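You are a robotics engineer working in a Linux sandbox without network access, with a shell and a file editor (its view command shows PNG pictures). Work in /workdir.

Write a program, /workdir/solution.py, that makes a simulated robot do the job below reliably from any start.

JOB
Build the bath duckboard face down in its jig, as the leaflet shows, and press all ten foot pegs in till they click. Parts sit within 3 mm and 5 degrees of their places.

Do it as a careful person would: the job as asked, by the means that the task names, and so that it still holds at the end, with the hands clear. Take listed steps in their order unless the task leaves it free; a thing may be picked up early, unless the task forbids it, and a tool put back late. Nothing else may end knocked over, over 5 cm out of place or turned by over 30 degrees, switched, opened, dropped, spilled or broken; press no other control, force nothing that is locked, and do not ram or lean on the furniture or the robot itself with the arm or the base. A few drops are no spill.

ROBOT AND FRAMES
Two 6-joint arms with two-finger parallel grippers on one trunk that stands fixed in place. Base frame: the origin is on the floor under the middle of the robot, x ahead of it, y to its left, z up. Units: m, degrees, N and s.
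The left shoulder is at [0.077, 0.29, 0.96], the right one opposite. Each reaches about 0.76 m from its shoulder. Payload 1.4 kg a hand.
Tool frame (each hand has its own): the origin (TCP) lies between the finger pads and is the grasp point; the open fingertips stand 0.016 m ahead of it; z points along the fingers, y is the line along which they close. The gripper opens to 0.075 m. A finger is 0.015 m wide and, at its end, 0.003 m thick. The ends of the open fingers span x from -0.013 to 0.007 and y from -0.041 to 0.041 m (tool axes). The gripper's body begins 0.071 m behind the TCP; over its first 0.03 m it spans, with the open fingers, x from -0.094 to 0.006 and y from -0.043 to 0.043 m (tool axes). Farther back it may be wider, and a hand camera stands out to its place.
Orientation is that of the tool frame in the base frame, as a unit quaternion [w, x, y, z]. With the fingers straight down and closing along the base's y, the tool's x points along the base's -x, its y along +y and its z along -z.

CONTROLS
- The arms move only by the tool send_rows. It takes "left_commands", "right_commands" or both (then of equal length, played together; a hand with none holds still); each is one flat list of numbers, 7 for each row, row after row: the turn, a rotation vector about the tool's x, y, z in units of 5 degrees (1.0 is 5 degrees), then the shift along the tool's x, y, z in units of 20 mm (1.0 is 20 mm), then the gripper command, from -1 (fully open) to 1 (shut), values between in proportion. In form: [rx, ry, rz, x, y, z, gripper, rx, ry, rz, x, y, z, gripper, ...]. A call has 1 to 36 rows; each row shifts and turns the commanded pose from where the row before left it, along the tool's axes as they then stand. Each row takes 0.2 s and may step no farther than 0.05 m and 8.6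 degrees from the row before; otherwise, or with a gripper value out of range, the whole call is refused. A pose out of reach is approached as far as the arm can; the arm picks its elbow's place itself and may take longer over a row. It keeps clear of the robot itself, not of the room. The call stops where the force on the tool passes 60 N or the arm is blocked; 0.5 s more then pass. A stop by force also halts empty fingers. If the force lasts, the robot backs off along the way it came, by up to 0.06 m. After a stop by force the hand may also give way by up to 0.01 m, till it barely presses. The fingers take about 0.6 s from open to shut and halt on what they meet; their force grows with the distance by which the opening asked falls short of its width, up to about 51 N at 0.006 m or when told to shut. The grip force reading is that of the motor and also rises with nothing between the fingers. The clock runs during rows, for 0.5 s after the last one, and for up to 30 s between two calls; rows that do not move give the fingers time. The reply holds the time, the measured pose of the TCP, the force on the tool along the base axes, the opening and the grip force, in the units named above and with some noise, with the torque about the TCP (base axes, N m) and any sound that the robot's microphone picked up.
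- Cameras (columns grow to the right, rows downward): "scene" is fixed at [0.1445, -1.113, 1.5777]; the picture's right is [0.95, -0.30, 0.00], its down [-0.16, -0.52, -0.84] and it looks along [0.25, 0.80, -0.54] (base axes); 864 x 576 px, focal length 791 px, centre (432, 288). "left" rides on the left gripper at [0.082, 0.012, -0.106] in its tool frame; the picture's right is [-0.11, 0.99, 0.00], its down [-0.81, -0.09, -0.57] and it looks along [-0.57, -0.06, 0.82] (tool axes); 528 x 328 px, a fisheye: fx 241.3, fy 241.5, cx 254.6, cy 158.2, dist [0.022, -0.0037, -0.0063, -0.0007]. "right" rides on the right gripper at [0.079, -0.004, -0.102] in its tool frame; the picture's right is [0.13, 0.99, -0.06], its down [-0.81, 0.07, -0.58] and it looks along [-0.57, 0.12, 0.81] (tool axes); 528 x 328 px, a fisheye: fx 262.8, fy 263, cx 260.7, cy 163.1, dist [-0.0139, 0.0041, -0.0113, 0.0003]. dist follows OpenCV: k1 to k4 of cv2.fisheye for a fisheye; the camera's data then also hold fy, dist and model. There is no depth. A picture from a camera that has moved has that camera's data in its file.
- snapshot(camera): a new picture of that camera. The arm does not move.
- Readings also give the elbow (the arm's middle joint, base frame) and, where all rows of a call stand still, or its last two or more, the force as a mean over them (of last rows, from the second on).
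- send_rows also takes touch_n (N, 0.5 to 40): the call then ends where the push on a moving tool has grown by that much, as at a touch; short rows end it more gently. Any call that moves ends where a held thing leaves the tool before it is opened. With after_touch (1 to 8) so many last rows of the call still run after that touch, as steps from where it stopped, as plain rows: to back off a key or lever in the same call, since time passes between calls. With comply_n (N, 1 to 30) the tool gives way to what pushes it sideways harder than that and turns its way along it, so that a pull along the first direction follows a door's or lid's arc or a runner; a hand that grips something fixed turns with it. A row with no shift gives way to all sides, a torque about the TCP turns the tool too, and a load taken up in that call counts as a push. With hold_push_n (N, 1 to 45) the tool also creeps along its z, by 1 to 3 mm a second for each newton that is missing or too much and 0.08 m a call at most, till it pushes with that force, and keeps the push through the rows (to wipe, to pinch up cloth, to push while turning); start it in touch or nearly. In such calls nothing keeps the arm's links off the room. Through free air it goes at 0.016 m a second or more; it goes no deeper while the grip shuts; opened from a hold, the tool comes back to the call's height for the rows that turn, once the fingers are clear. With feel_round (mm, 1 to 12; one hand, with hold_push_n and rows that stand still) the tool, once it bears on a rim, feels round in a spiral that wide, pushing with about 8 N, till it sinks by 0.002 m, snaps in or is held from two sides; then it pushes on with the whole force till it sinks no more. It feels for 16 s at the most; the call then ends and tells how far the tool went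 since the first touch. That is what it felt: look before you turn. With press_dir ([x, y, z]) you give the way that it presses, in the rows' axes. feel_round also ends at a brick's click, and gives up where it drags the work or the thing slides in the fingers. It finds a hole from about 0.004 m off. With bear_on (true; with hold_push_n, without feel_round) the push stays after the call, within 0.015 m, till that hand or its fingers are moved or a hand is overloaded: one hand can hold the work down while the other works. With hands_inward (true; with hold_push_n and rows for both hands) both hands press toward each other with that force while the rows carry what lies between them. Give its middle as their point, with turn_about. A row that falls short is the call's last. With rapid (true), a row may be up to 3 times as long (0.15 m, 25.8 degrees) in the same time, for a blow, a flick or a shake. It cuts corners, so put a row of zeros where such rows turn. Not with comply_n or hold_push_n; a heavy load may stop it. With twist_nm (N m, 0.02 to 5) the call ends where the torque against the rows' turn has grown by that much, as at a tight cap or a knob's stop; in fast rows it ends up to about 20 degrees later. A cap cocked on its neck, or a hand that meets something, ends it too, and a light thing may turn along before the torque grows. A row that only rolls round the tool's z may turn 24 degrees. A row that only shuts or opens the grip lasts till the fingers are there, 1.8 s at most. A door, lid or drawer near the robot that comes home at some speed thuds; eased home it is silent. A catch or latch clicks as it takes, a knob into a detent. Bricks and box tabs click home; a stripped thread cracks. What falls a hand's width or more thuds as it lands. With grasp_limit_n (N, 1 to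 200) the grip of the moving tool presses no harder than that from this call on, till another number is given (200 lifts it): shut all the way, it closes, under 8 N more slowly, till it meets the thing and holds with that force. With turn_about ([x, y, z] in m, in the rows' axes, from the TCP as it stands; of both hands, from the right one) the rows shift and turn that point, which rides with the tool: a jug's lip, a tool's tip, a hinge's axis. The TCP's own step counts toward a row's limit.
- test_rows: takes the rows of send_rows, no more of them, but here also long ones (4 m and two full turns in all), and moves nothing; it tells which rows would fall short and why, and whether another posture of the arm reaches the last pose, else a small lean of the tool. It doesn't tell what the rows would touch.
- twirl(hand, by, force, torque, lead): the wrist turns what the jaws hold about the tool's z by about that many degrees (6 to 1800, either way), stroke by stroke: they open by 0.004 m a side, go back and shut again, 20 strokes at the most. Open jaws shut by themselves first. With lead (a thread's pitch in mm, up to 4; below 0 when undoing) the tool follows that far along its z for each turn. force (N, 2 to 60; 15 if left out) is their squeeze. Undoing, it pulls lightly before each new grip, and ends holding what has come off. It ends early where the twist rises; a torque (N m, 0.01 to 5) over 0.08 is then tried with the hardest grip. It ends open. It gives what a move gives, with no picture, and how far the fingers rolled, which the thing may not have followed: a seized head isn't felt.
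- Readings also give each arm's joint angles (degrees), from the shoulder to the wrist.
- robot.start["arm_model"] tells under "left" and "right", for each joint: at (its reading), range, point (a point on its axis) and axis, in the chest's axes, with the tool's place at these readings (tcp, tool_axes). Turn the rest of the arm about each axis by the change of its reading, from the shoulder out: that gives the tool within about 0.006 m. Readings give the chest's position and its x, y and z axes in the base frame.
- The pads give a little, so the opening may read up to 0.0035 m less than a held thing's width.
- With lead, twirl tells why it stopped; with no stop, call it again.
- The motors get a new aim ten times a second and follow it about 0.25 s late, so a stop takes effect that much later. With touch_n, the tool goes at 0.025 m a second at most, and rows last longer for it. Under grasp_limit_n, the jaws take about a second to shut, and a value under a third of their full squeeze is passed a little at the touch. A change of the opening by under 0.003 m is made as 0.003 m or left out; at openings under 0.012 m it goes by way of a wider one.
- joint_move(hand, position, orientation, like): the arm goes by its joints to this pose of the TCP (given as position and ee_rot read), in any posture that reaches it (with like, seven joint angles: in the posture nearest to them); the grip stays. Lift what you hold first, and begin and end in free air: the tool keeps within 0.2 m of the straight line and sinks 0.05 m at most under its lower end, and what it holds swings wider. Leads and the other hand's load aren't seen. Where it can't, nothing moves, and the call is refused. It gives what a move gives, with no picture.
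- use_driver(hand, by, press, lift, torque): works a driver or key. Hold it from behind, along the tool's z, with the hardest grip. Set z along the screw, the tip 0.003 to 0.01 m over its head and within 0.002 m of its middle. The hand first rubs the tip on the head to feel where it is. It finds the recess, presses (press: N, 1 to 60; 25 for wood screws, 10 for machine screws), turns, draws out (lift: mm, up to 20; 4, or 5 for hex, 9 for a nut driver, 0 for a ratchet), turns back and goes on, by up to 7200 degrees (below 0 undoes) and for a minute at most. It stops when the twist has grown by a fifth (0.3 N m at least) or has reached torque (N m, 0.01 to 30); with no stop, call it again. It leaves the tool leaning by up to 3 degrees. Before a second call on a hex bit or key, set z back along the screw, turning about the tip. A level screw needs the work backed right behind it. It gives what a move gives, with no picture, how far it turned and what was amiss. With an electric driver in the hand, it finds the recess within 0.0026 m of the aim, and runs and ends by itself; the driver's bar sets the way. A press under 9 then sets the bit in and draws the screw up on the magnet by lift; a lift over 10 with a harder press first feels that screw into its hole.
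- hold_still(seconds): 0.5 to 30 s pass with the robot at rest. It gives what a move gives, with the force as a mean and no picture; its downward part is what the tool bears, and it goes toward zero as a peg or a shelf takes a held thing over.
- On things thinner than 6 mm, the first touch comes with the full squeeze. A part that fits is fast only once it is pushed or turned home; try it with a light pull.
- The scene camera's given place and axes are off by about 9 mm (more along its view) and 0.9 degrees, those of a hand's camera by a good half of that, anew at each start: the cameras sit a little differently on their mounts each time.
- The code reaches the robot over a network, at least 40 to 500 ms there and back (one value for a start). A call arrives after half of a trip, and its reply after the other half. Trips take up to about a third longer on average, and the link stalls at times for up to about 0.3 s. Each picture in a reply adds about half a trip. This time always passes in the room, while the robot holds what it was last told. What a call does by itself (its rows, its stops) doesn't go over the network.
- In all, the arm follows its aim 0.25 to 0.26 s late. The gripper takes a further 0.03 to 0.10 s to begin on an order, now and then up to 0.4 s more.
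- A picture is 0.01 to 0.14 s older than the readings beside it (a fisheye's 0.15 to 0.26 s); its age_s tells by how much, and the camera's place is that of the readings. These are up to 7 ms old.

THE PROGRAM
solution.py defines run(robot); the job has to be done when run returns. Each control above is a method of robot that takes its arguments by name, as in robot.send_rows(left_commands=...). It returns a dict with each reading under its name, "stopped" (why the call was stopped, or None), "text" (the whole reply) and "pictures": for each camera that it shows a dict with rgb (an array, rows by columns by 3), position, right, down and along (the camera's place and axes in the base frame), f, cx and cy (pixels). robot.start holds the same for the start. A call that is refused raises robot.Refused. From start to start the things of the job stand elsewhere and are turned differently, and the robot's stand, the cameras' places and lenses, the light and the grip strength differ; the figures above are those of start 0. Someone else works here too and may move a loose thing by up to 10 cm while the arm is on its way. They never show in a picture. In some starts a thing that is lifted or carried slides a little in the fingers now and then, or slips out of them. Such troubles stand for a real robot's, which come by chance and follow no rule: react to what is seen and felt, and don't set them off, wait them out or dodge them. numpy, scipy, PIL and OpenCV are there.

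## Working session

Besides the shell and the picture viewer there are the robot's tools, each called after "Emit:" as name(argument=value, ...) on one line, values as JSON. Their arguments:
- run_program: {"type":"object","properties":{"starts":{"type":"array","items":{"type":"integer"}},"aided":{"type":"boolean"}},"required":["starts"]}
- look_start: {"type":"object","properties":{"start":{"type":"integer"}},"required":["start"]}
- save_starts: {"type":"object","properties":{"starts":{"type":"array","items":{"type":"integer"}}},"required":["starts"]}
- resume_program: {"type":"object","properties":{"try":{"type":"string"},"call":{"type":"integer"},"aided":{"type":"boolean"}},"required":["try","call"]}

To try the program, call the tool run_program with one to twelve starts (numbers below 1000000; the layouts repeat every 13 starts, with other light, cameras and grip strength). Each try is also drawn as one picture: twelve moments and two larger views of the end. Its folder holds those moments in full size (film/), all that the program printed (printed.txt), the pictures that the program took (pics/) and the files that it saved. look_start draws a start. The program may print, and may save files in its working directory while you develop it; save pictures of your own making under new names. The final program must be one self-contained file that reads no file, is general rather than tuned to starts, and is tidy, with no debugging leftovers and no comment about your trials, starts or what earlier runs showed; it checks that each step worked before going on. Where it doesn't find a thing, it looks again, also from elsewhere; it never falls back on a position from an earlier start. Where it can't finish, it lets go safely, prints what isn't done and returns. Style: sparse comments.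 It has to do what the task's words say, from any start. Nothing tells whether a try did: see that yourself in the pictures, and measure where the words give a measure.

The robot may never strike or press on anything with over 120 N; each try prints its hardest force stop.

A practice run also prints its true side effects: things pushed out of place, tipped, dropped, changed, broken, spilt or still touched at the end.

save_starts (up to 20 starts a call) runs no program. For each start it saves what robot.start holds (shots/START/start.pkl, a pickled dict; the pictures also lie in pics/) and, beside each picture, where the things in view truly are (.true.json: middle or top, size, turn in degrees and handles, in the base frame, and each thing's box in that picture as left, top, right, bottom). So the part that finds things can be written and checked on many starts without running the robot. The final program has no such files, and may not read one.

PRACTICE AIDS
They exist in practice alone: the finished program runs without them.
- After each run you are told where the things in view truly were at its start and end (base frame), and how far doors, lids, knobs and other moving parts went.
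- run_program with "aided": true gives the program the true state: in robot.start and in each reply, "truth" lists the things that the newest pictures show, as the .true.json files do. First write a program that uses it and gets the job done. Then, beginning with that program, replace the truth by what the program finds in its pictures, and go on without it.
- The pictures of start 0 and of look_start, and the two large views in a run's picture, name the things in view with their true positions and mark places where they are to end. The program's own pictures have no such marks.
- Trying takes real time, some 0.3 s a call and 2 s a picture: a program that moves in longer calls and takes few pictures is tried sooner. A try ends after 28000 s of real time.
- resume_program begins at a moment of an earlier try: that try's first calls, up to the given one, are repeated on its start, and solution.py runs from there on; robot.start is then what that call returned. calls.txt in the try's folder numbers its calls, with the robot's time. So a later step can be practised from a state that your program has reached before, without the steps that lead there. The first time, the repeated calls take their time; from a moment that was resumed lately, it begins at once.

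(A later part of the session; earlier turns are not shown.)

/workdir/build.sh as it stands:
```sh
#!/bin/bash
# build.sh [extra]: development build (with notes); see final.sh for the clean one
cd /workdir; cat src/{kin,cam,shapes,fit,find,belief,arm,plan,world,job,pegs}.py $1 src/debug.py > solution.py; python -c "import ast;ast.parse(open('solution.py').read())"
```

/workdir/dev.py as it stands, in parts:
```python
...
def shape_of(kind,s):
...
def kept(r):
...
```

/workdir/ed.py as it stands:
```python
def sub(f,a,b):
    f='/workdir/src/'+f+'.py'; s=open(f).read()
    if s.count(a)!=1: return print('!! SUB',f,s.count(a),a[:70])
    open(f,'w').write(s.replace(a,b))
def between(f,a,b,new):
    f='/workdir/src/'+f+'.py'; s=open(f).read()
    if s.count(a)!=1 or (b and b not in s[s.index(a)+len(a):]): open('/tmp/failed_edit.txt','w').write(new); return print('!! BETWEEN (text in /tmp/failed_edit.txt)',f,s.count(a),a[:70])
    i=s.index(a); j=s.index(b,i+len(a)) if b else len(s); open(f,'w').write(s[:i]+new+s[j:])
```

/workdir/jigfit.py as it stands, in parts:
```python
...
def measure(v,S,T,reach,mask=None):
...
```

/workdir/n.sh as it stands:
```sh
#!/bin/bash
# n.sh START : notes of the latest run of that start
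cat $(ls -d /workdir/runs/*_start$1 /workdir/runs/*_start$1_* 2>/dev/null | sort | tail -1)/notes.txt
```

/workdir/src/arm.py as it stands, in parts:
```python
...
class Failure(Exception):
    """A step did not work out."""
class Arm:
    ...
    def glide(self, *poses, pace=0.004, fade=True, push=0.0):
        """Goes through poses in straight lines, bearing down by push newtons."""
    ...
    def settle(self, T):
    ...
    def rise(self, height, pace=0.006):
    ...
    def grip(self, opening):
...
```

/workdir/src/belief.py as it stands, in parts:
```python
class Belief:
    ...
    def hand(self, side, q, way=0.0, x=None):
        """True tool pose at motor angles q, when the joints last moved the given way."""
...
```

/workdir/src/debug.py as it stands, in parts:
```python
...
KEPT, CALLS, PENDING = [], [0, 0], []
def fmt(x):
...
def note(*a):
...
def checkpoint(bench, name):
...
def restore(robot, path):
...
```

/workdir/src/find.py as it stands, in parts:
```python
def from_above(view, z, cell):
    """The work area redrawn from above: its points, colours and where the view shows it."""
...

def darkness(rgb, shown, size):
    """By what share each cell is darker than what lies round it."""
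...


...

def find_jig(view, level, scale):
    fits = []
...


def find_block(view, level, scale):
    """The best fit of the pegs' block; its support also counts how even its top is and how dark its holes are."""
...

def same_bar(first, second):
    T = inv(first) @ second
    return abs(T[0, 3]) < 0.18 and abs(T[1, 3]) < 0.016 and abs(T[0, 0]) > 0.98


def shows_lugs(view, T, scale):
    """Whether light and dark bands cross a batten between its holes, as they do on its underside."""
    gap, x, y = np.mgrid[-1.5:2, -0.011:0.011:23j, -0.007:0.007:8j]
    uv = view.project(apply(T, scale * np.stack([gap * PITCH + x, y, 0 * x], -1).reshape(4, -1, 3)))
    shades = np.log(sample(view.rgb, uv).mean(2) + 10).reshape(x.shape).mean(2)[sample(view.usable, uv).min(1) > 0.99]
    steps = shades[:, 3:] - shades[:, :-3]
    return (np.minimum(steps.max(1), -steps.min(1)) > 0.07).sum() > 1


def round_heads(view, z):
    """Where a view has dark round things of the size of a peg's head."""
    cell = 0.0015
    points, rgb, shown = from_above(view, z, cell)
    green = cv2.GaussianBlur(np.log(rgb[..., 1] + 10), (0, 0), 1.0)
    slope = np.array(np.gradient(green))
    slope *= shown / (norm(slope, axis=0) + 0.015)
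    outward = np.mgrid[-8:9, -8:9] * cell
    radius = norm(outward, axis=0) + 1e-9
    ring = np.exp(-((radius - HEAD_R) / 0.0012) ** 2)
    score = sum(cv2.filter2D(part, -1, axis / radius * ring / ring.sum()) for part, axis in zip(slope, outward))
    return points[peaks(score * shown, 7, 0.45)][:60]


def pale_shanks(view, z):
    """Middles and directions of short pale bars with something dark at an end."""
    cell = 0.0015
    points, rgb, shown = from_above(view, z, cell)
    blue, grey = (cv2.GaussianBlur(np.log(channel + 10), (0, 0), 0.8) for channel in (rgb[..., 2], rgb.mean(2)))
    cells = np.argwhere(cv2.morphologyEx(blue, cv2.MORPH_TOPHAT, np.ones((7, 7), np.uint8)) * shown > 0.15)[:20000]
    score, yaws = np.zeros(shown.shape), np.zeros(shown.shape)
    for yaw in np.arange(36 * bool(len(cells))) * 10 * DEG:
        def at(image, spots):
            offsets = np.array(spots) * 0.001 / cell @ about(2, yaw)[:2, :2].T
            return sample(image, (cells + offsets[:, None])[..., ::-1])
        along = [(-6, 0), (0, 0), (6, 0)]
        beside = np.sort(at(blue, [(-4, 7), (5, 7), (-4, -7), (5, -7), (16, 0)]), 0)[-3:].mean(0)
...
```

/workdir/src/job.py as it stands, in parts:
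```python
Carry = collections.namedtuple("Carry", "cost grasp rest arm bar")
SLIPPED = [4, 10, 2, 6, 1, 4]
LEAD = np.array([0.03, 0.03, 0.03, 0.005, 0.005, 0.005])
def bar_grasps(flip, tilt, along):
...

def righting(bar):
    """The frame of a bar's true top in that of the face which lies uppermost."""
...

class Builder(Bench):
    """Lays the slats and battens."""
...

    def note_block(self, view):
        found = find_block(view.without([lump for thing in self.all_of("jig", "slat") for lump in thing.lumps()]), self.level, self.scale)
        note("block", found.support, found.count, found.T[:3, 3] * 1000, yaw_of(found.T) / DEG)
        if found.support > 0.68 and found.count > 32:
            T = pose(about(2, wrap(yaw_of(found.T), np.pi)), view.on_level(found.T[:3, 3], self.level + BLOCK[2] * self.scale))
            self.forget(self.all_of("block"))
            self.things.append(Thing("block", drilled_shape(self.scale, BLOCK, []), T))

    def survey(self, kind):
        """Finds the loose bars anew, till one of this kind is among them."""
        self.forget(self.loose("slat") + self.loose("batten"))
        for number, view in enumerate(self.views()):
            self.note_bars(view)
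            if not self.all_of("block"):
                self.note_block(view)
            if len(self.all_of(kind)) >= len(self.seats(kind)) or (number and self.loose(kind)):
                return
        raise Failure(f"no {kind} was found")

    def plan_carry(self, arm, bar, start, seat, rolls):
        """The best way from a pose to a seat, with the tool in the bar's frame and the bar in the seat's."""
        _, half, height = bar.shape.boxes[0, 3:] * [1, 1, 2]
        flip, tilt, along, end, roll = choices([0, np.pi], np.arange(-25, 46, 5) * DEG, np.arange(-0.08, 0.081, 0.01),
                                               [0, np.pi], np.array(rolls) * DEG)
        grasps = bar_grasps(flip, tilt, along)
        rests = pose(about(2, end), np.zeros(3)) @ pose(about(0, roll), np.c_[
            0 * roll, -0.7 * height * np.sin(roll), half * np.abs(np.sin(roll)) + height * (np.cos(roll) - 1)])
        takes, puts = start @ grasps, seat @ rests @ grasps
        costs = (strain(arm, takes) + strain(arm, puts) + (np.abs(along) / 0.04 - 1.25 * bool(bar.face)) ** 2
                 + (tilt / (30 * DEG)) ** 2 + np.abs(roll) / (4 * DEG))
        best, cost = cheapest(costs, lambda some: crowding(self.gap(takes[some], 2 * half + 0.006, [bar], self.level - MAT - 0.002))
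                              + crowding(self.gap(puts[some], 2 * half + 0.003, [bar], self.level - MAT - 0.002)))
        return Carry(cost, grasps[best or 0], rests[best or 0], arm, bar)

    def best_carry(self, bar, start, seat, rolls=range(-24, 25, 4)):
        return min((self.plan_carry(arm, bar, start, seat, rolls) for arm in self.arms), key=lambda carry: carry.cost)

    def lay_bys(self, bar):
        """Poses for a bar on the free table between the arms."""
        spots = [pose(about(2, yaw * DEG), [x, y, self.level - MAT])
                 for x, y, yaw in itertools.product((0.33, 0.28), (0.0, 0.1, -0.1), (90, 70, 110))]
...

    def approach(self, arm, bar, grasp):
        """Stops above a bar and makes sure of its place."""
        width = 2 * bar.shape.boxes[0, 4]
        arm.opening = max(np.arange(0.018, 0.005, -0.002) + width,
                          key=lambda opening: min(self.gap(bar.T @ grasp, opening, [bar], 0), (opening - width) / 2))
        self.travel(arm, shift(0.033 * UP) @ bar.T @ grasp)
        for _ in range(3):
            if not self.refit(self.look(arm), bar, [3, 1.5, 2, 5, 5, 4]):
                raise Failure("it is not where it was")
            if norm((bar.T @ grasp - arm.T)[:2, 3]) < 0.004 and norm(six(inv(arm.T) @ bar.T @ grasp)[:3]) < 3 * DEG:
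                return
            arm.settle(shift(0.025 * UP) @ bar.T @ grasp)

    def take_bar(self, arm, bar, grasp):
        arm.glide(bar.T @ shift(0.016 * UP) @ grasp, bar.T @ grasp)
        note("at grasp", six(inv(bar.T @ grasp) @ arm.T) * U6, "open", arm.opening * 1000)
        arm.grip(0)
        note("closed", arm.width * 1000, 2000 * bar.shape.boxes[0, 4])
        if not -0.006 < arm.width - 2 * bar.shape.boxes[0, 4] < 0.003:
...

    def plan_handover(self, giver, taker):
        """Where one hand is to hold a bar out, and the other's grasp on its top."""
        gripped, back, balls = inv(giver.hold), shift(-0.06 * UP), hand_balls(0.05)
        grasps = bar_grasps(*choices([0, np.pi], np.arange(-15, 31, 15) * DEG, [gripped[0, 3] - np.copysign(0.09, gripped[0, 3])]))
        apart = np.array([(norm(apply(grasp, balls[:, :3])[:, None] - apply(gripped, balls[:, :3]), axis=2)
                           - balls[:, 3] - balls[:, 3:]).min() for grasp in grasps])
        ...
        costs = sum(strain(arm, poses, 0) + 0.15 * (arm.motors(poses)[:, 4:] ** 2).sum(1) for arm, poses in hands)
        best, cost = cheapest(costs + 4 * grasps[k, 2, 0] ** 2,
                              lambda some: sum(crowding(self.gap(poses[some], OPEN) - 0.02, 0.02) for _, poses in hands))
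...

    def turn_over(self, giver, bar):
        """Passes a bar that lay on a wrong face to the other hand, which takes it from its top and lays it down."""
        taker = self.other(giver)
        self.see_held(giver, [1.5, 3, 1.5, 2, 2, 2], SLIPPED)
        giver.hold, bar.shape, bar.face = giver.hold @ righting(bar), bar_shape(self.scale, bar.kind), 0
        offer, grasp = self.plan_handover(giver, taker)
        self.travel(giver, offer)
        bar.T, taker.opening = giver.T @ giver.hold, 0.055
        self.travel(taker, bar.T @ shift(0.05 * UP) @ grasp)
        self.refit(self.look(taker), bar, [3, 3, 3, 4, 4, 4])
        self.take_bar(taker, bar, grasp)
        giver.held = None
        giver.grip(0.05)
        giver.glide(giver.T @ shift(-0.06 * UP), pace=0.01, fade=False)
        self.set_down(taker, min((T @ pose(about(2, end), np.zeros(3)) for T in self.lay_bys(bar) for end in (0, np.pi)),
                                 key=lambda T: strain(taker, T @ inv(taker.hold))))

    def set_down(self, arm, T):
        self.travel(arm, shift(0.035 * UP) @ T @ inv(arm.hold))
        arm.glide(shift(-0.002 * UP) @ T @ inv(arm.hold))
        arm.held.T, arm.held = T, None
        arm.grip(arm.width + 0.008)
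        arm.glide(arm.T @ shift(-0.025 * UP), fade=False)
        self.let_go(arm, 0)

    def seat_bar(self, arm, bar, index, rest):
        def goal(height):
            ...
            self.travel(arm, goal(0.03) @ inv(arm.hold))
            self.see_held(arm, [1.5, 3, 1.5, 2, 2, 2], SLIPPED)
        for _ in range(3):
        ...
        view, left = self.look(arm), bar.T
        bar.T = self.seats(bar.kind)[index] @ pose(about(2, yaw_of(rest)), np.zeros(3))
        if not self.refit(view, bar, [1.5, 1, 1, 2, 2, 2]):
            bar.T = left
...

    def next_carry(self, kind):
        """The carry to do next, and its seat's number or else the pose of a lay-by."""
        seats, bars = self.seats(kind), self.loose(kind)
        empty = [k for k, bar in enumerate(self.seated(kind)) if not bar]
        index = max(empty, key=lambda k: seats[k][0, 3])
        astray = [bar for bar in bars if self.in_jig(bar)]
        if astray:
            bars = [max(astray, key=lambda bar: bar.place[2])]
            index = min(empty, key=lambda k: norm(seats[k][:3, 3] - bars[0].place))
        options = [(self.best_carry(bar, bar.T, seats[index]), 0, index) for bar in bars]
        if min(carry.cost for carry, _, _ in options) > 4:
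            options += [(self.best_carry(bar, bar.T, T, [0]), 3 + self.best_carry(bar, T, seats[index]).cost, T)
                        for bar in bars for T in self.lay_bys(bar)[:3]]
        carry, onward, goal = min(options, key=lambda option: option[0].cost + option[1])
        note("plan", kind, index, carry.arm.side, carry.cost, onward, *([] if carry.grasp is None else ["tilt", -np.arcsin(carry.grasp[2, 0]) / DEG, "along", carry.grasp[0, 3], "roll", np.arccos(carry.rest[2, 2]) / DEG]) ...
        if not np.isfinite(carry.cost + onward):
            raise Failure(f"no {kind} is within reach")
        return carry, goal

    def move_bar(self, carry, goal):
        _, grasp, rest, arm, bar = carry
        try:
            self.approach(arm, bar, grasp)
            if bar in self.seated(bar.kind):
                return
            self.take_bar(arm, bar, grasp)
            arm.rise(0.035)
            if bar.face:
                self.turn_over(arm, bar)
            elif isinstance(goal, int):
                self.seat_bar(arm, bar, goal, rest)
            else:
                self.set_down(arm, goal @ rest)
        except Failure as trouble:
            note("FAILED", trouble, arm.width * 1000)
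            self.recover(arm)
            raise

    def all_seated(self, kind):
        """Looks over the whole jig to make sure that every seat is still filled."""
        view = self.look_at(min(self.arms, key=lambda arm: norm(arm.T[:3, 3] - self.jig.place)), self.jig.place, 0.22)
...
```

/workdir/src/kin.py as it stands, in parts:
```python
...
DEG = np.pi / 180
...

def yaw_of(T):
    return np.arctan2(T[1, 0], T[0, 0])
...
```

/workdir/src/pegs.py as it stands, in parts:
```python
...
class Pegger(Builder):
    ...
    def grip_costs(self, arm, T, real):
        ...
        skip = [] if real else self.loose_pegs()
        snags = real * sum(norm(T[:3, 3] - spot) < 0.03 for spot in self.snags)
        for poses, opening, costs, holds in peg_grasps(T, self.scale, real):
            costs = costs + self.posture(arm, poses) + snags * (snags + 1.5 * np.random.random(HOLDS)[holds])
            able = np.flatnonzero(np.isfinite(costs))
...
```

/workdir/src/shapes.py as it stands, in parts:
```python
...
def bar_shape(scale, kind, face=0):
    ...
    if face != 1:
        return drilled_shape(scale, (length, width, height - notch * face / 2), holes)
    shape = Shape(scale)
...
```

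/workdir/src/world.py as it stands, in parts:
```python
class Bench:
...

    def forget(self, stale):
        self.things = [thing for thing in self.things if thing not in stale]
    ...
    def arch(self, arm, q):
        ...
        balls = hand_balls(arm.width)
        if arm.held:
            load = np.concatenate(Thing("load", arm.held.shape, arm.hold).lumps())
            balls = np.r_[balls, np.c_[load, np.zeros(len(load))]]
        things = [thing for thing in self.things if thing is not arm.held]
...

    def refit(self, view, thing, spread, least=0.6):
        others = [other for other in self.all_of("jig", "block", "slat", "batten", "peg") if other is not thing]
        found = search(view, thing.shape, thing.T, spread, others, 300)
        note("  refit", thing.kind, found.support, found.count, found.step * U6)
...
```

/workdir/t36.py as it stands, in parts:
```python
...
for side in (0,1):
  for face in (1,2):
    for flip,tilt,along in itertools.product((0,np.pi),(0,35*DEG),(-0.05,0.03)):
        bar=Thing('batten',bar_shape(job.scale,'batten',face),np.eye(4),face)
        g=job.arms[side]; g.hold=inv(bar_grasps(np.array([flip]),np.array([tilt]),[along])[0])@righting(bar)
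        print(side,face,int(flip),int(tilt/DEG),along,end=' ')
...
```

```bash
cd /workdir && python - <<'EOF'
from ed import *
between('job','def righting(bar):','class Builder','''def flank(bar):
    """The frame of the face that a quarter turn toward the right way up brings to the top."""
    _, half, depth = bar.shape.boxes[0, 3:]
    return pose(about(0, -np.pi / 2), [0, half, -depth])


''')
sub('job','''        giver.hold, bar.shape, bar.face = giver.hold @ righting(bar), bar_shape(self.scale, bar.kind), 0
''','''        giver.hold, bar.face = giver.hold @ flank(bar), bar.face - 1
        bar.shape = bar_shape(self.scale, bar.kind, bar.face)
''')
sub('job','''        grasps = bar_grasps(*choices([0, np.pi], np.arange(-15, 31, 15) * DEG, [gripped[0, 3] - np.copysign(0.09, gripped[0, 3])]))
''','''        along = gripped[0, 3] - np.copysign([0.09, 0.11], gripped[0, 3])
        grasps = bar_grasps(*choices([0, np.pi], np.arange(-15, 31, 15) * DEG, along))
''')
sub('job','''costs + 4 * grasps[k, 2, 0] ** 2,''','''costs + (4 * grasps[:, 2, 0] ** 2 + (grasps[:, 0, 3] / 0.07) ** 2 + crowding(apart, 0.07))[k],''')
sub('job','''Passes a bar that lay on a wrong face to the other hand, which takes it from its top and lays it down.''','''Gives a bar that lay on a wrong face a quarter turn, by passing it to the other hand.''')
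sub('job',"and the other's grasp on its top.","and the other's grasp on it.")
EOF
sed -i 's/righting/flank/; s/for face in (1,2)/for face in (1,)/' t36.py; python t36.py | cut -c1-40,125-230
cat > src/x20.py <<'EOF'


def run(robot):
    job = restore(robot, "/workdir/runs/036_start118/slat.pkl")
    job.survey("batten")
    batten, slat = job.loose("batten")[0], job.seated("slat")[4]
    for bar, face in ((batten, 2), (slat, 2), (slat, 3)):
        bar.face = face
        carry = job.best_carry(bar, bar.T, bar.T, [0])
        note("carry", carry.cost, carry.arm.side, carry.grasp[0, 3])
        job.approach(carry.arm, bar, carry.grasp)
        job.take_bar(carry.arm, bar, carry.grasp)
        carry.arm.rise(0.035)
        job.turn_over(carry.arm, bar)
        note("DOWN", bar.place * 1000)
        job.look_at(job.nearest(bar.place), bar.place, 0.25)
        next(job.overviews())
        checkpoint(job, f"turned{CALLS[0]}")
    job.look_at(job.arms[0], np.array([0.36, 0.1, job.level]), 0.33)
EOF
./build.sh src/x20.py
```

```text
0 1 0 0 -0.05 c0 t0 p-1 handover 3.28 13.0 -15.0] 0.42 -0.08 [-45.5 34.8 133.8 -63.1 -0.15 88.2] [22.8 21.9 98.0 50.3 18.4 -17.3]
0 1 0 0 0.03 c0 t0 p-1 handover 1.93 12 0.0 -15.0] 0.42 -0.08 [-50.9 33.6 136.6 -64.7 -9.5 90.7] [26.3 44.5 62.3 57.4 14.7 1.7]
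0 1 0 35 -0.05 c0 t0 p-1 handover 2.05 1240.0 -15.0] 0.42 -0.08 [-35.2 33.9 137.8 -67.2 -30.8 86.8] [22.2 28.5 88.1 59.3 20.0 -33.9]
0 1 0 35 0.03 c0 t0 p-1 handover 3.42 1225.0 -30.0] 0.36 -0.08 [-47.9 19.8 136.8 -37.4 -33.5 86.4] [26.9 41.0 71.9 59.5 32.0 -10.8]
0 1 3 0 -0.05 c0 t0 p-1 handover 1.50 1295.0 -45.0] 0.42 0.08 [-8.5 33.4 93.5 31.9 -41.6 -33.3] [35.9 31.2 97.9 14.0 32.7 39.6]
0 1 3 0 0.03 c0 t0 p-1 handover 2.36 8 [ -45.0] 0.42 -0.08 [-31.2 48.0 67.5 49.1 -44.2 -24.2] [9.6 51.4 63.8 60.0 46.1 21.2]
0 1 3 35 -0.05 c0 t0 p-1 handover 2.57 405.0 -60.0] 0.36 0.00 [-33.1 44.4 67.5 56.1 -44.9 25.5] [65.9 18.2 134.0 -30.4 -30.0 -61.6]
0 1 3 35 0.03 c0 t0 p-1 handover 1.15 1065.0 -45.0] 0.42 -0.08 [-36.3 22.3 117.6 -11.5 -20.3 -47.4] [10.9 33.8 93.3 28.2 38.9 35.9]
1 1 0 0 -0.05 c0 t0 p-1 handover 1.90 3  -45.0] 0.42 0.08 [33.2 41.5 78.9 41.1 41.7 26.3] [-9.6 36.7 88.7 32.5 -41.2 -34.6]
1 1 0 0 0.03 c0 t0 p-1 handover 1.92 4 [.0 -45.0] 0.42 -0.08 [10.6 28.1 101.9 25.5 39.0 35.6] [-35.5 28.8 101.9 14.4 -34.6 -39.3]
1 1 0 35 -0.05 c0 t0 p-1 handover 0.80 25.0 -45.0] 0.42 0.08 [39.0 17.7 124.1 -16.2 16.7 49.3] [-11.1 31.6 97.2 28.0 -40.6 -36.5]
1 1 0 35 0.03 c0 t0 p-1 handover 3.16 120.0 -45.0] 0.36 0.00 [27.8 38.4 85.0 38.8 52.2 -7.6] [-60.1 12.8 127.5 -6.2 5.9 67.3]
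1 1 3 0 -0.05 c0 t0 p-1 handover 1.51 4 0.0 -15.0] 0.42 0.08 [56.2 32.5 138.4 -67.8 2.8 -88.8] [-24.9 40.9 68.8 56.8 -17.0 -0.50]
1 1 3 0 0.03 c0 t0 p-1 handover 3.88 5 [ -15.0] 0.42 0.08 [50.6 34.0 134.9 -65.6 -6.3 -86.4] [-20.4 19.7 101.2 51.9 -20.9 19.7]
1 1 3 35 -0.05 c0 t0 p-1 handover 2.76 415.0 -30.0] 0.36 0.08 [53.3 19.2 137.7 -41.2 27.1 -83.3] [-24.9 38.3 76.8 60.3 -34.3 12.9]
1 1 3 35 0.03 c0 t0 p-1 handover 2.50 4 0.0 -15.0] 0.42 0.08 [40.2 33.3 138.7 -70.3 24.4 -85.0] [-21.0 30.1 86.0 62.1 -22.3 35.0]
```

Emit:
resume_program(try="036_start118", call=151)

```text
start 118: the program ran to its end; ended at 808 s after 90 calls; force stops 0; side effects: none; picture: runs/039_start118/film.png
truly, at the start (base frame, m): duckboard jig middle [0.559, -0.022, 0.755], turned 5.0 degrees; cypress slat middle [0.572, 0.154, 0.747], turned 175.0 degrees; cypress slat middle [0.56, 0.217, 0.747], turned -178.0 degrees; cypress slat middle [0.57, 0.28, 0.747], turned 1.0 degrees; cypress slat middle [0.571, 0.349, 0.747], turned 177.0 degrees; cypress slat middle [0.574, 0.393, 0.747], turned 178.0 degrees; notched batten middle [0.549, -0.164, 0.749], turned 93.0 degrees; notched batten middle [0.556, -0.234, 0.749], turned 96.0 degrees; foot peg middle [0.458, -0.279, 0.76], turned 37.0 degrees; foot peg middle [0.457, -0.323, 0.76], turned -92.0 degrees; foot peg middle [0.455, -0.367, 0.76], turned -35.0 degrees; foot peg middle [0.502, -0.28, 0.76], turned 60.0 degrees; foot peg middle [0.5, -0.324, 0.76], turned -176.0 degrees; foot peg middle [0.499, -0.368, 0.76], turned 89.0 degrees; foot peg middle [0.628, -0.397, 0.749], turned -9.0 degrees; foot peg middle [0.613, -0.321, 0.749], turned -91.0 degrees
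truly, at the end (base frame, m): duckboard jig middle [0.559, -0.022, 0.755], turned 5.0 degrees; cypress slat middle [0.559, -0.022, 0.757], turned -175.0 degrees; cypress slat middle [0.563, -0.061, 0.757], turned -174.0 degrees; cypress slat middle [0.567, -0.1, 0.757], turned -175.0 degrees; cypress slat middle [0.555, 0.017, 0.757], turned -175.0 degrees; cypress slat middle [0.283, 0.0, 0.74], turned 90.0 degrees; notched batten middle [0.549, -0.164, 0.749], turned 93.0 degrees; notched batten middle [0.333, -0.004, 0.745], turned -179.0 degrees; foot peg middle [0.458, -0.279, 0.76], turned 37.0 degrees; foot peg middle [0.457, -0.323, 0.76], turned -92.0 degrees; foot peg middle [0.455, -0.367, 0.76], turned -35.0 degrees; foot peg middle [0.502, -0.28, 0.76], turned 60.0 degrees; foot peg middle [0.5, -0.324, 0.76], turned -176.0 degrees; foot peg middle [0.499, -0.368, 0.76], turned 89.0 degrees; foot peg middle [0.628, -0.398, 0.749], turned -98.0 degrees; foot peg middle [0.613, -0.321, 0.749], turned -179.0 degrees
```

```bash
cd /workdir && ./n.sh 118 | grep -v -E " jig | slack " | sed -n 8,50p | cut -c1-130; python show.py 118 4 0.9 r 3:18
```

```text
c9 t516 p2 handover 1.97 3 [32.4 40.9 22.6 35.1 14.7 25.9 5.7 14.6 -1.4 2.3 4.4 9.7 11.3 20.8 19.8 32.3] [15.0 -45.0] 0.42 0.08 [3
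c12 t530 p3   refit batten 0.72 33 [-0.02 -0.65 -0.68 0.34 -3.1 -0.18]
c13 t536 p3 at grasp [-0.07 -0.07 -0.16 -0.22 0.13 0.77] open 55.00
c14 t539 p3 closed 15.90 16.94
c23 t570 p3 DOWN [330.0 0.00 754.9]
c28 t585 p5 CHECKPOINT turned28
c28 t585 p5 carry 2.75 left -0.02
c31 t596 p6   refit slat 0.89 67 [-0.14 -0.28 -0.17 0.26 -0.07 -0.71]
c32 t602 p6 at grasp [0.12 -0.01 0.17 0.07 0.51 -0.85] open 36.16
c33 t604 p6 closed 29.20 30.16
c35 t606 p7   refit slat 0.86 56 [-0.12 0.10 0.09 0.01 0.71 0.95]
c35 t606 p7 handover 3.03 12 [55.7 74.1 49.3 66.8 38.7 54.0 26.3 31.6 1.8 9.9 14.9 25.5 30.0 44.2 42.1 59.0] [240.0 -15.0] 0.42 -0
c40 t626 p8   refit slat 0.94 46 [-0.04 -0.25 0.06 -0.01 0.32 0.09]
c41 t633 p8 at grasp [0.05 -0.20 0.06 -0.20 -0.14 0.60] open 55.00
c42 t635 p8 closed 12.40 13.18
c52 t668 p8 DOWN [280.0 0.00 762.5]
c58 t693 p10 CHECKPOINT turned58
c58 t693 p10 carry 0.00 left -0.05
c61 t704 p11   refit slat 1.00 88 [-0.00 0.18 -0.31 0.01 1.9 0.65]
c62 t710 p11 at grasp [0.00 -0.01 0.22 -0.28 -0.46 0.08] open 31.18
c63 t712 p11 closed 12.20 13.18
c65 t714 p12   refit slat 1.00 23 [-0.00 0.23 -0.14 -0.00 -0.38 0.07]
c65 t714 p12 handover 3.18 13 [36.6 46.5 27.3 40.1 17.5 28.5 9.2 17.7 0.59 1.2 2.1 9.7 13.9 23.7 24.7 36.1] [225.0 -15.0] 0.42 -0.
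c69 t731 p13   refit slat 0.58 36 [0.25 0.11 -0.35 -1.2 0.25 0.01]
c70 t738 p13 at grasp [-0.10 -0.07 0.06 -0.55 -0.49 -0.47] open 55.00
c71 t740 p13 closed 29.40 30.11
c81 t772 p13 DOWN [280.0 0.00 745.6]
c87 t798 p15 CHECKPOINT turned87
c90 t808 p16 real 299.41 cpu 4.22
```

View /workdir/v/a.png

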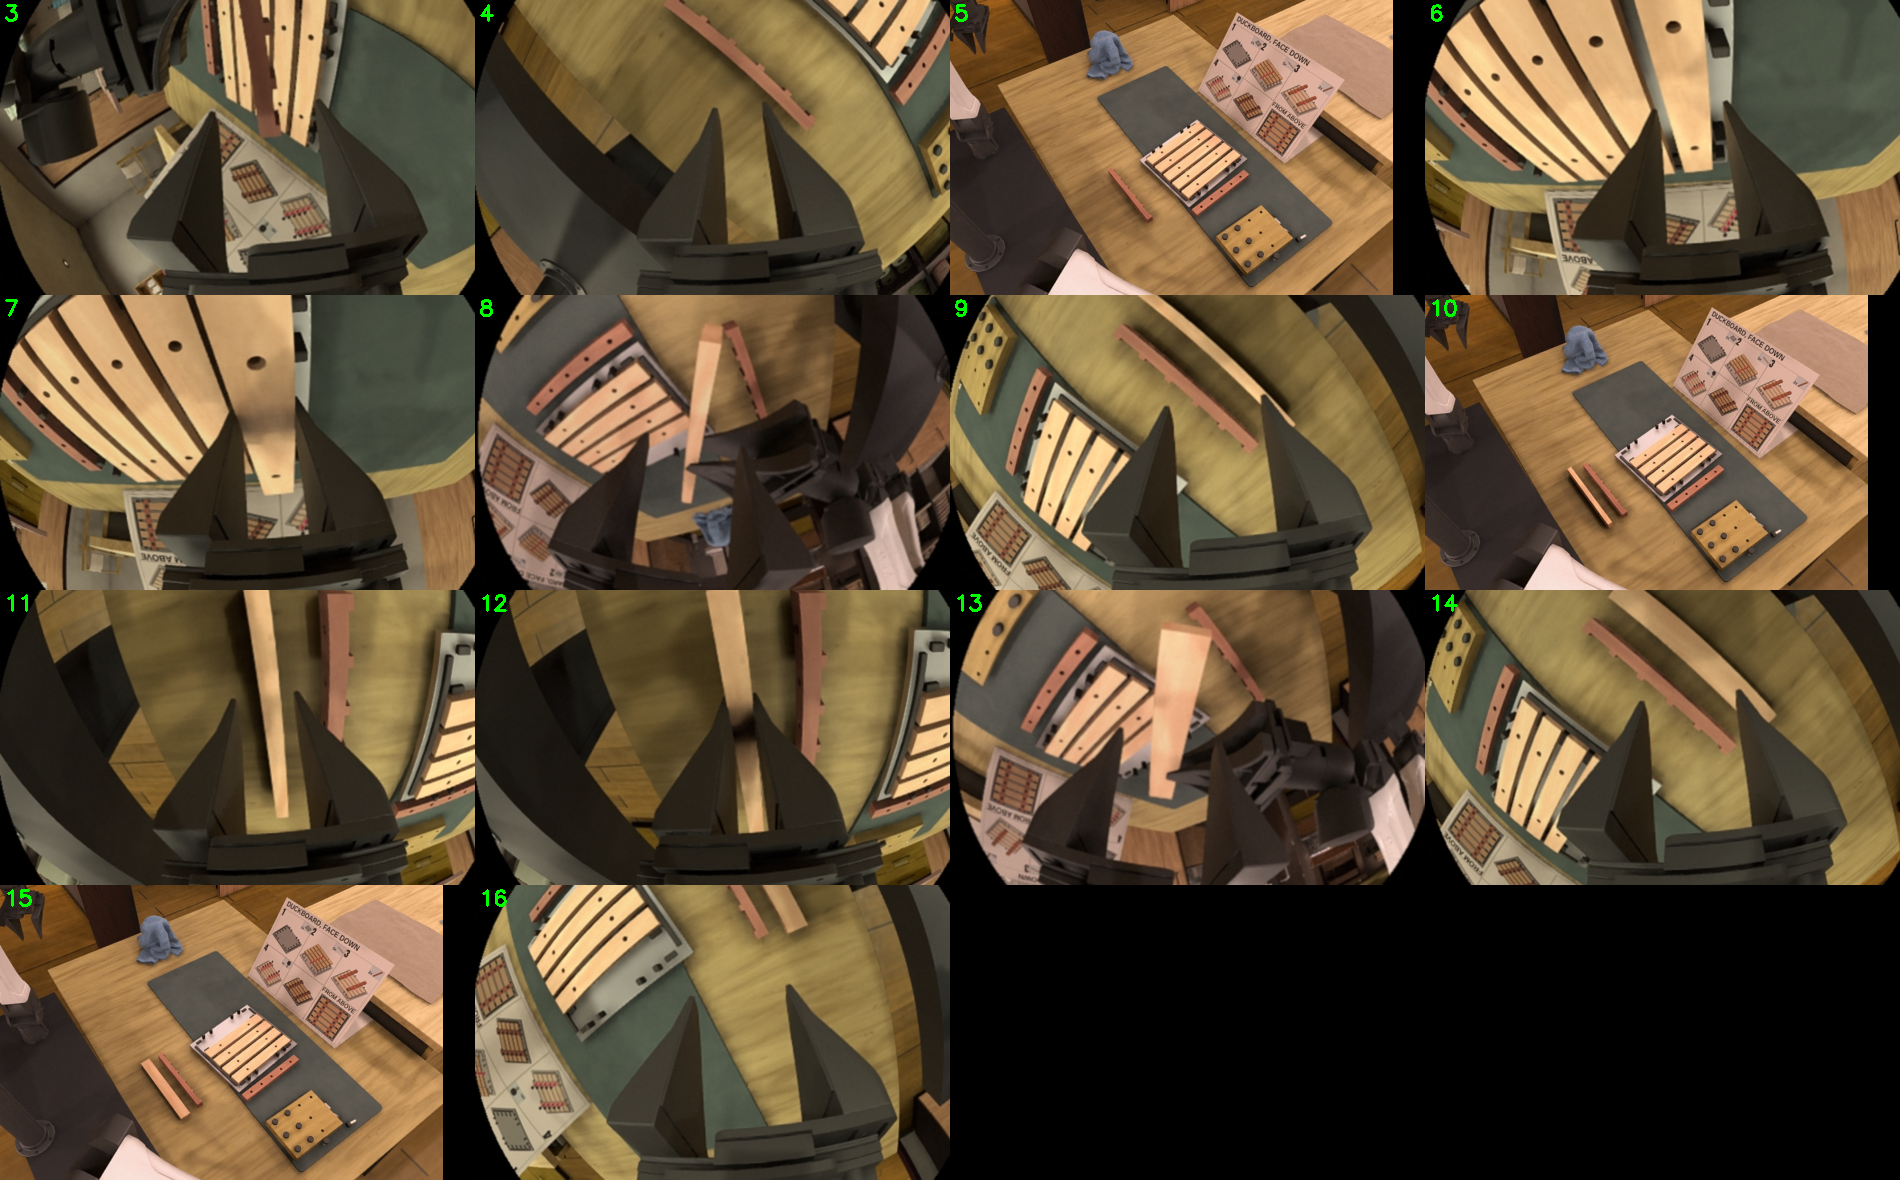

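```bash
cd /workdir && python - <<'EOF'
from ed import *
between('find','def darkness(','def find_jig(','''def disc(size):
    return cv2.getStructuringElement(cv2.MORPH_ELLIPSE, (size, size))


def darkness(rgb):
    """By what share each cell is darker than what lies round it."""
    grey = rgb[..., :2].mean(2) + 10
    return np.minimum(1 - grey / cv2.morphologyEx(grey, cv2.MORPH_CLOSE, disc(9)), 0.4)


def match_marks(view, z, marked, clear, period, keep, measure=darkness):
    """Poses at which some points fall on marks and the clear ones do not."""
    cell = 0.003
    points, rgb, shown = from_above(view, z, cell)
    marks = cv2.GaussianBlur(measure(rgb) * shown, (0, 0), 0.8)
    found = []
    for yaw in np.arange(0, period, 2.5 * DEG):
        kernel = np.zeros((121, 121), np.float32)
        for spots, weight in ((marked, 1), (clear, -1)):
            np.add.at(kernel, tuple(np.int32(np.round(spots @ about(2, yaw).T / cell + 60)).T[:2]), weight / len(spots))
        score = cv2.filter2D(marks, -1, kernel, borderType=cv2.BORDER_CONSTANT)
        best = np.unravel_index(score.argmax(), score.shape)
        found.append((score[best], pose(about(2, yaw), points[best])))
    return [T for _, T in sorted(found, key=lambda entry: -entry[0])[:keep]]


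''')
between('find','def same_bar(','def round_heads(','''def same_bar(first, second):
    T = inv(first) @ second
    return abs(T[0, 3]) < 0.18 and abs(T[1, 3]) < 0.016 and abs(T[0, 0]) > 0.98


def find_plain_bar(view, kind, scale, z, known):
    """The best fit of a bar that shows no holes, and which of its faces is up."""
    def warmth(rgb):
        tint = np.log(rgb + 10) @ np.float32([1, -0.6 if kind == "slat" else -1, 0])
        return np.minimum(cv2.morphologyEx(tint, cv2.MORPH_TOPHAT, disc(19)), 0.25)

    axis, guesses, rated = np.outer(np.linspace(-0.11, 0.11, 45), [scale, 0, 0]), [], []
    beside = np.r_[axis + [0, 0.03, 0], axis - [0, 0.03, 0]]
    for T in match_marks(view.without(known), z, axis, beside, np.pi, 40, warmth):
        if len(guesses) < 4 and not any(same_bar(T, other) for other in guesses):
            guesses.append(T)
    for T, (face, end) in itertools.product(guesses, ((1, 0), (2, 0) if kind == "slat" else (1, np.pi))):
        shape = bar_shape(scale, kind, face)
        found = search(view, shape, T @ spin(end), [2, 1, 2, 10, 5, 6])
        uv = view.project(apply(found.T, 0.9 * axis))
        red, green, _ = np.log(sample(view.rgb, uv) + 10)[sample(view.without(known, 1).usable, uv) > 0.99].T
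        wooden = len(red) > 25 and np.percentile(red - green, 10) > 0.08 and (red - green).std() < 0.04
        rated.append((found.count / len(shape.rows) * found.support * wooden, found, face))
    merit, found, face = max(rated, key=lambda entry: entry[0])
    return found._replace(support=merit), face


def upside_down(view, kind, T, scale):
    """Whether a slat shows no hole, or a batten the light and dark bands of its lugs."""
    zones = SLAT_HOLES[:, 0] if kind == "slat" else BATTEN_HOLES[1:, 0] - PITCH / 2
    x, y = np.mgrid[-0.011:0.011:23j, -1:1:8j].reshape(2, -1)
    points = np.stack(np.broadcast_arrays(zones[:, None] + x, y * (0.002 if kind == "slat" else 0.007), 0), -1)
    uv = view.project(apply(T, scale * points))
    shades = np.log(sample(view.rgb, uv).mean(2) + 10).reshape(-1, 23, 8).mean(2)[sample(view.usable, uv).min(1) > 0.99]
    steps = shades[:, 3:] - shades[:, :-3]
    marked = (np.minimum(steps.max(1), -steps.min(1)) > 0.07).sum()
    return marked == 0 < len(shades) if kind == "slat" else marked > 1


''')
sub('kin','''def yaw_of(T):''','''def spin(yaw):
    return pose(about(2, yaw), np.zeros(3))


def yaw_of(T):''')
sub('job','rests = pose(about(2, end), np.zeros(3)) @','rests = spin(end) @')
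sub('job','T @ pose(about(2, end), np.zeros(3)) for T in','T @ spin(end) for T in')
sub('job','''[index] @ pose(about(2, yaw_of(rest)), np.zeros(3))
''','''[index] @ spin(yaw_of(rest))
''')
sub('shapes','''        return drilled_shape(scale, (length, width, height - notch * face / 2), holes)''','''        return drilled_shape(scale, (length, width, height - notch * face / 2), [] if face and not notch else holes)''')
EOF
cat > t37.py <<'EOF'
from dev import *
import time
K=kept('039_start118')
for i in (4,5,9,10,14,15,16,0):
    v,things,s,level,_=K[i]
    for kind in ('slat','batten'):
        known=[l for k,T in things if k in (kind,'batten','block') and T[0,3]>0.4 for l in Thing(k,shape_of(k,s),T).lumps()]
        t0=time.time(); f,face=find_plain_bar(v,kind,s,level+0.018,known)
        print(i,kind,face,fmt(f.support),f.count,fmt(f.T[:3,3]*1000),fmt(yaw_of(f.T)/DEG),fmt(time.time()-t0))
for r in ['039_start118','023_start12','036_start113','036_start115','036_start120']:
    K=kept(r); out=[]
    for i in range(len(K)):
        v,things,s,level,hands=K[i]
        if v.dist is None: continue
        if any(k=='peg' for k,_ in things): break
        for k,T in things:
            if k in('batten','slat') and min(norm((inv(T)@h[0])[1:3,3]*[3,1]) for h in hands.values())<0.06 and norm((T-v.T)[:3,3])<0.25:
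                out.append(f"{i}{k[0]}" if upside_down(v,k,T,s) else '.')
    print(r,''.join(out))
EOF
python t37.py
```

```text
4 slat 1 0.75 81 [330.2 7.1 758.5] 90.35 0.66
4 batten 1 0.93 88 [332.1 -2.5 757.2] 90.36 0.65
5 slat 1 0.77 88 [329.7 -5.8 758.6] 90.38 0.69
5 batten 1 1.00 94 [331.4 -4.7 759.3] 90.31 0.71
9 slat 1 0.66 66 [281.9 -43.2 765.3] 89.76 0.58
9 batten 1 1.00 94 [332.0 -2.6 756.6] 90.40 0.63
10 slat 1 1.00 100 [282.7 2.1 760.5] 89.73 0.65
10 batten 1 1.00 94 [331.6 -4.5 758.5] 90.23 0.67
14 slat 2 0.76 41 [282.2 1.4 746.3] 89.86 0.59
14 batten 1 0.96 92 [332.1 -2.5 756.0] 90.35 0.62
15 slat 2 1.00 54 [280.9 -2.9 753.4] 89.68 0.65
15 batten 1 1.00 94 [331.4 -4.8 759.1] 90.25 0.68
16 slat 1 0.00 57 [532.8 83.9 763.6] 5.18 0.60
16 batten 1 0.65 76 [748.4 29.8 769.2] 90.17 0.63
0 slat 1 0.00 66 [543.8 -143.9 752.8] 4.97 0.67
0 batten 1 0.55 70 [179.0 450.1 758.4] 89.62 0.69
039_start118 .....8s11s12s13s
023_start12 .18s................................58b.59b.60b.61b.62b.63b.64b.....71s...73s.74s.75s.76s.77s.78s.79s.80s..82s.83s.
036_start113 ........................................67s....71s...73s..
036_start115 .....................42s44s46s48s50s52s54s56s58s60s62s64s66s68s70s72s74s76s...................
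036_start120 .............................................59s..61s.62s..
```

```bash
cd /workdir && python - <<'EOF'
from ed import *
between('job','    def note_block(','    def plan_carry(','''    def note_block(self, view):
        found = find_block(view.without(self.lumps_of("jig", "slat")), self.level, self.scale)
        note("block", found.support, found.count, found.T[:3, 3] * 1000, yaw_of(found.T) / DEG)
        if found.support > 0.68 and found.count > 32:
            T = pose(about(2, wrap(yaw_of(found.T), np.pi)), view.on_level(found.T[:3, 3], self.level + BLOCK[2] * self.scale))
            self.forget(self.all_of("block"))
            self.things.append(Thing("block", drilled_shape(self.scale, BLOCK, []), T))

    def lacking(self, kind):
        return len(self.all_of(kind)) < len(self.seats(kind))

    def plain_bar(self, view, kind, least):
        """A missing bar that shows no holes in this view, or None."""
        if self.lacking(kind):
            found, face = find_plain_bar(view, kind, self.scale, self.level + 0.02, self.lumps_of(kind, "batten", "block"))
            note("plain", kind, face, found.support, found.T[:3, 3] * 1000, yaw_of(found.T) / DEG)
            if found.support > least and 0.2 < found.T[0, 3] < 0.72:
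                return Thing(kind, bar_shape(self.scale, kind, face), found.T, face)
        return None

    def inspect_bar(self, bar):
        """Looks down on what seems to be a bar, and notes what is there."""
        self.forget([other for other in self.loose("slat") + self.loose("batten") if same_bar(bar.T, other.T)])
        with contextlib.suppress(Failure):
            view = self.look_at(self.nearest(bar.place), bar.place, 0.27, wrap(yaw_of(bar.T) + np.pi / 2, np.pi))
            self.note_bars(view)
            self.things += filter(None, [self.plain_bar(view, bar.kind, 0.72)])

    def survey(self, kind):
        """Finds the loose bars anew, till one of this kind is among them."""
        self.forget(self.loose("slat") + self.loose("batten"))
        for number, view in enumerate(self.views()):
            self.note_bars(view)
            if not self.all_of("block"):
                self.note_block(view)
            if bar := self.plain_bar(view, kind, 0.55):
                self.inspect_bar(bar)
            if (not self.lacking(kind) or (number and self.loose(kind))) and (self.all_of("block") or number > 7):
                return
        if self.lacking(kind) and not self.loose(kind):
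            raise Failure(f"no {kind} was found")

''')
sub('world','''    def forget(self, stale):''','''    def lumps_of(self, *kinds):
        return [lump for thing in self.all_of(*kinds) for lump in thing.lumps()]

    def forget(self, stale):''')
between('job','    def approach(','    def take_bar(','''    def approach(self, arm, bar, grasp):
        """Stops above a bar and makes sure of its place, and of which face is up."""
        width = 2 * bar.shape.boxes[0, 4]
        arm.opening = max(np.arange(0.018, 0.005, -0.002) + width,
                          key=lambda opening: min(self.gap(bar.T @ grasp, opening, [bar], 0), (opening - width) / 2))
        self.travel(arm, shift(0.033 * UP) @ bar.T @ grasp)
        for _ in range(3):
            view = self.look(arm)
            if not (self.refit(view, bar, [3, 1.5, 2, 5, 5, 4], 0.8) or self.refit(view, bar, [8, 3, 3, 8, 8, 6], 0.55, 3000)):
                raise Failure("it is not where it was")
            if norm((bar.T @ grasp - arm.T)[:2, 3]) < 0.004 and norm(six(inv(arm.T) @ bar.T @ grasp)[:3]) < 3 * DEG:
                break
            arm.settle(shift(0.025 * UP) @ bar.T @ grasp)
        if bar.face != 1:
            bar.face = 2 * int(upside_down(view, bar.kind, bar.T, self.scale))
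            bar.shape = bar_shape(self.scale, bar.kind, bar.face)

''')
sub('world','''    def refit(self, view, thing, spread, least=0.6):''','''    def refit(self, view, thing, spread, least=0.6, count=300):''')
sub('world','thing.T, spread, others, 300)','thing.T, spread, others, count)')
between('job','    def next_carry(','    def all_seated(','''    def next_carry(self, kind):
        """The carry to do next, and its seat's number or else the pose of a lay-by."""
        seats, bars = self.seats(kind), self.loose(kind)
        empty = [k for k, bar in enumerate(self.seated(kind)) if not bar]
        index = max(empty, key=lambda k: seats[k][0, 3])
        astray = [bar for bar in bars if self.in_jig(bar)]
        if astray:
            bars = [max(astray, key=lambda bar: bar.place[2])]
            index = min(empty, key=lambda k: norm(seats[k][:3, 3] - bars[0].place))
        options = [(self.best_carry(bar, bar.T, bar.T, [0]) if bar.face else self.best_carry(bar, bar.T, seats[index]), 0, index)
                   for bar in bars]
        if min(carry.cost for carry, _, _ in options) > 4:
            options += [(self.best_carry(bar, bar.T, T, [0]), 3 + self.best_carry(bar, T, seats[index]).cost, T)
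                        for bar in bars for T in self.lay_bys(bar)[:3]]
        carry, onward, goal = min(options, key=lambda option: option[0].cost + option[1])
        note("plan", kind, index, carry.arm.side, carry.cost, onward, "tilt", -np.arcsin(carry.grasp[2, 0]) / DEG, "along", carry.grasp[0, 3], "roll", np.arccos(carry.rest[2, 2]) / DEG, "face", carry.bar.face)
        if not np.isfinite(carry.cost + onward):
            raise Failure(f"no {kind} is within reach")
        return carry, goal

    def move_bar(self, carry, goal):
        _, grasp, rest, arm, bar = carry
        source, face = bar.place, bar.face
        try:
            self.approach(arm, bar, grasp)
            if bar.face != face or bar in self.seated(bar.kind):
                return
            self.take_bar(arm, bar, grasp)
            arm.rise(0.035)
            if bar.face:
                self.turn_over(arm, bar)
            elif isinstance(goal, int):
                self.seat_bar(arm, bar, goal, rest)
            else:
                self.set_down(arm, goal @ rest)
        except Failure as trouble:
            note("FAILED", trouble, arm.width * 1000)
            self.snags.append(source)
            for hand in sorted(self.arms if face else [arm], key=lambda hand: bool(hand.held)):
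                self.recover(hand)
            raise

''')
sub('job','''                 + (tilt / (30 * DEG)) ** 2 + np.abs(roll) / (4 * DEG))
''','''                 + (tilt / (30 * DEG)) ** 2 + np.abs(roll) / (4 * DEG) + self.reluctance(start, flip + 50 * along))
''')
sub('job','''    def plan_carry(''','''    def reluctance(self, T, keys):
        """Costs that grow with each failure at a place, and differ by key so that something else is tried."""
        snags = sum(norm(T[:3, 3] - spot) < 0.03 for spot in self.snags)
        return snags * (snags + 0.75 + 0.75 * np.sin(1000 * snags * keys))

    def plan_carry(''')
sub('pegs','''        snags = real * sum(norm(T[:3, 3] - spot) < 0.03 for spot in self.snags)
''','')
sub('pegs','snags * (snags + 1.5 * np.random.random(HOLDS)[holds])','real * self.reluctance(T, holds)')
EOF
sed -n '/def recover/,/def next_carry/p;/def all_seated/,$p' src/job.py
```

```text
    def recover(self, arm):
        """Puts down what the hand still holds, and draws the hand back."""
        with contextlib.suppress(Failure):
            if arm.held and arm.width > 0.003:
                low = np.concatenate(Thing("load", arm.held.shape, arm.T @ arm.hold).lumps())[:, 2].min()
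                arm.goal = arm.q
                arm.glide(shift(min(self.level - low, 0) * UP) @ arm.T, fade=False)
        with contextlib.suppress(Failure):
            self.let_go(arm, 0.012)

    def next_carry(self, kind):
    def all_seated(self, kind):
        """Looks over the whole jig to make sure that every seat is still filled."""
        view = self.look_at(min(self.arms, key=lambda arm: norm(arm.T[:3, 3] - self.jig.place)), self.jig.place, 0.22)
        self.forget([bar for bar in self.seated(kind) if not self.refit(view, bar, [0.3, 0.2, 0.5, 1.5, 1.5, 0.3], 0.5)])
        return all(self.seated(kind))

    def lay_all(self, kind):
        for _ in range(10 + 3 * len(self.seats(kind))):
            self.seek_jig()
            if not all(self.seated(kind)) and not self.loose(kind):
                self.survey(kind)
            try:
                if not all(self.seated(kind)):
                    self.move_bar(*self.next_carry(kind))
                elif self.all_seated(kind):
                    checkpoint(self, kind)
                    return
            except Failure:
                self.forget(self.loose(kind))
        raise Failure(f"not every {kind} is seated")
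```

```bash
cd /workdir && python - <<'EOF'
from ed import *
sub('job','''    def plan_handover(self, giver, taker):''','''    def plan_handover(self, giver, taker, gripped):''')
sub('job','''gripped, back, balls = inv(giver.hold), shift''','''back, balls = shift''')
between('job','    def turn_over(','    def set_down(','''    def turn_over(self, giver, bar):
        """Gives a bar that lay on a wrong face a quarter turn, by passing it to the other hand."""
        taker = self.other(giver)
        self.see_held(giver, GRIPPED, SLIPPED)
        offer, grasp = self.plan_handover(giver, taker, inv(giver.hold @ flank(bar)))
        self.travel(giver, offer)
        turned = Thing(bar.kind, bar_shape(self.scale, bar.kind, bar.face - 1), giver.T @ giver.hold @ flank(bar), bar.face - 1)
        self.things[self.things.index(bar)], taker.opening = turned, 0.055
        try:
            self.travel(taker, turned.T @ shift(0.05 * UP) @ grasp)
            self.refit(self.look(taker), turned, [3, 3, 3, 4, 4, 4], 0.5)
            self.take_bar(taker, turned, grasp)
        finally:
            spare = giver if taker.held else taker
            spare.held = None
            spare.grip(0.05)
            spare.glide(spare.T @ shift(-0.06 * UP), pace=0.01, fade=False)
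        self.lay_aside(taker)

    def lay_aside(self, arm):
        spots = [T @ spin(end) for T in self.lay_bys(arm.held) for end in (0, np.pi)]
        if not spots:
            raise Failure("there is no room to lay it down")
        self.set_down(arm, min(spots, key=lambda T: strain(arm, T @ inv(arm.hold))))

''')
sub('job','SLIPPED = [4, 10, 2, 6, 1, 4]','GRIPPED, SLIPPED = [1.5, 3, 1.5, 2, 2, 2], [4, 10, 2, 6, 1, 4]')
sub('job','self.see_held(arm, [1.5, 3, 1.5, 2, 2, 2], SLIPPED)','self.see_held(arm, GRIPPED, SLIPPED)')
between('job','    def recover(','    def next_carry(','''    def recover(self, arm):
        """Puts down what the hand still holds, if need be right where it is, and draws the hand back."""
        if arm.held and arm.width > 0.003:
            with contextlib.suppress(Failure):
                arm.rise(0.03)
                return self.lay_aside(arm)
        with contextlib.suppress(Failure):
            if arm.held and arm.width > 0.003:
                arm.rise(min(self.level - np.concatenate(Thing("load", arm.held.shape, arm.T @ arm.hold).lumps())[:, 2].min(), 0))
        with contextlib.suppress(Failure):
            self.let_go(arm, 0.012)

''')
sub('job','''            for hand in sorted(self.arms if face else [arm], key=lambda hand: bool(hand.held)):
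                self.recover(hand)
''','''            self.recover(self.other(arm) if self.other(arm).held else arm)
''')
sub('main','''            if arm.held:
                job.recover(arm)
''','''            if arm.held:
                job.recover(arm)
''')
EOF
cat > src/x21.py <<'EOF'


def run(robot):
    job = restore(robot, "/workdir/runs/039_start118/turned87.pkl")
    job.forget(job.loose("slat") + job.loose("batten"))
    job.lay_all("slat")
    job.lay_all("batten")
EOF
./build.sh src/x21.py; tail -5 runs/039_start118/calls.txt | cut -c1-100
```

```text
237 798.1 s send_rows
238 798.5 s snapshot
239 806.8 s send_rows
240 807.8 s send_rows
241 808.1 s snapshot
```

```bash
cd /workdir && python - <<'EOF'
from ed import *
sub('job','''            arm.settle(shift(0.025 * UP) @ bar.T @ grasp)
        if bar.face != 1:
''','''            arm.settle(shift(0.025 * UP) @ bar.T @ grasp)
        self.see_face(view, bar)

    def see_face(self, view, bar):
        if bar.face != 1:
''')
sub('job','''        self.forget([bar for bar in self.seated(kind) if not self.refit(view, bar, [0.3, 0.2, 0.5, 1.5, 1.5, 0.3], 0.5)])
''','''        for bar in self.seated(kind):
            if not self.refit(view, bar, [0.3, 0.2, 0.5, 1.5, 1.5, 0.3], 0.5):
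                self.forget([bar])
            self.see_face(view, bar)
''')
EOF
./build.sh src/x21.py
```

```text
(no output)
```

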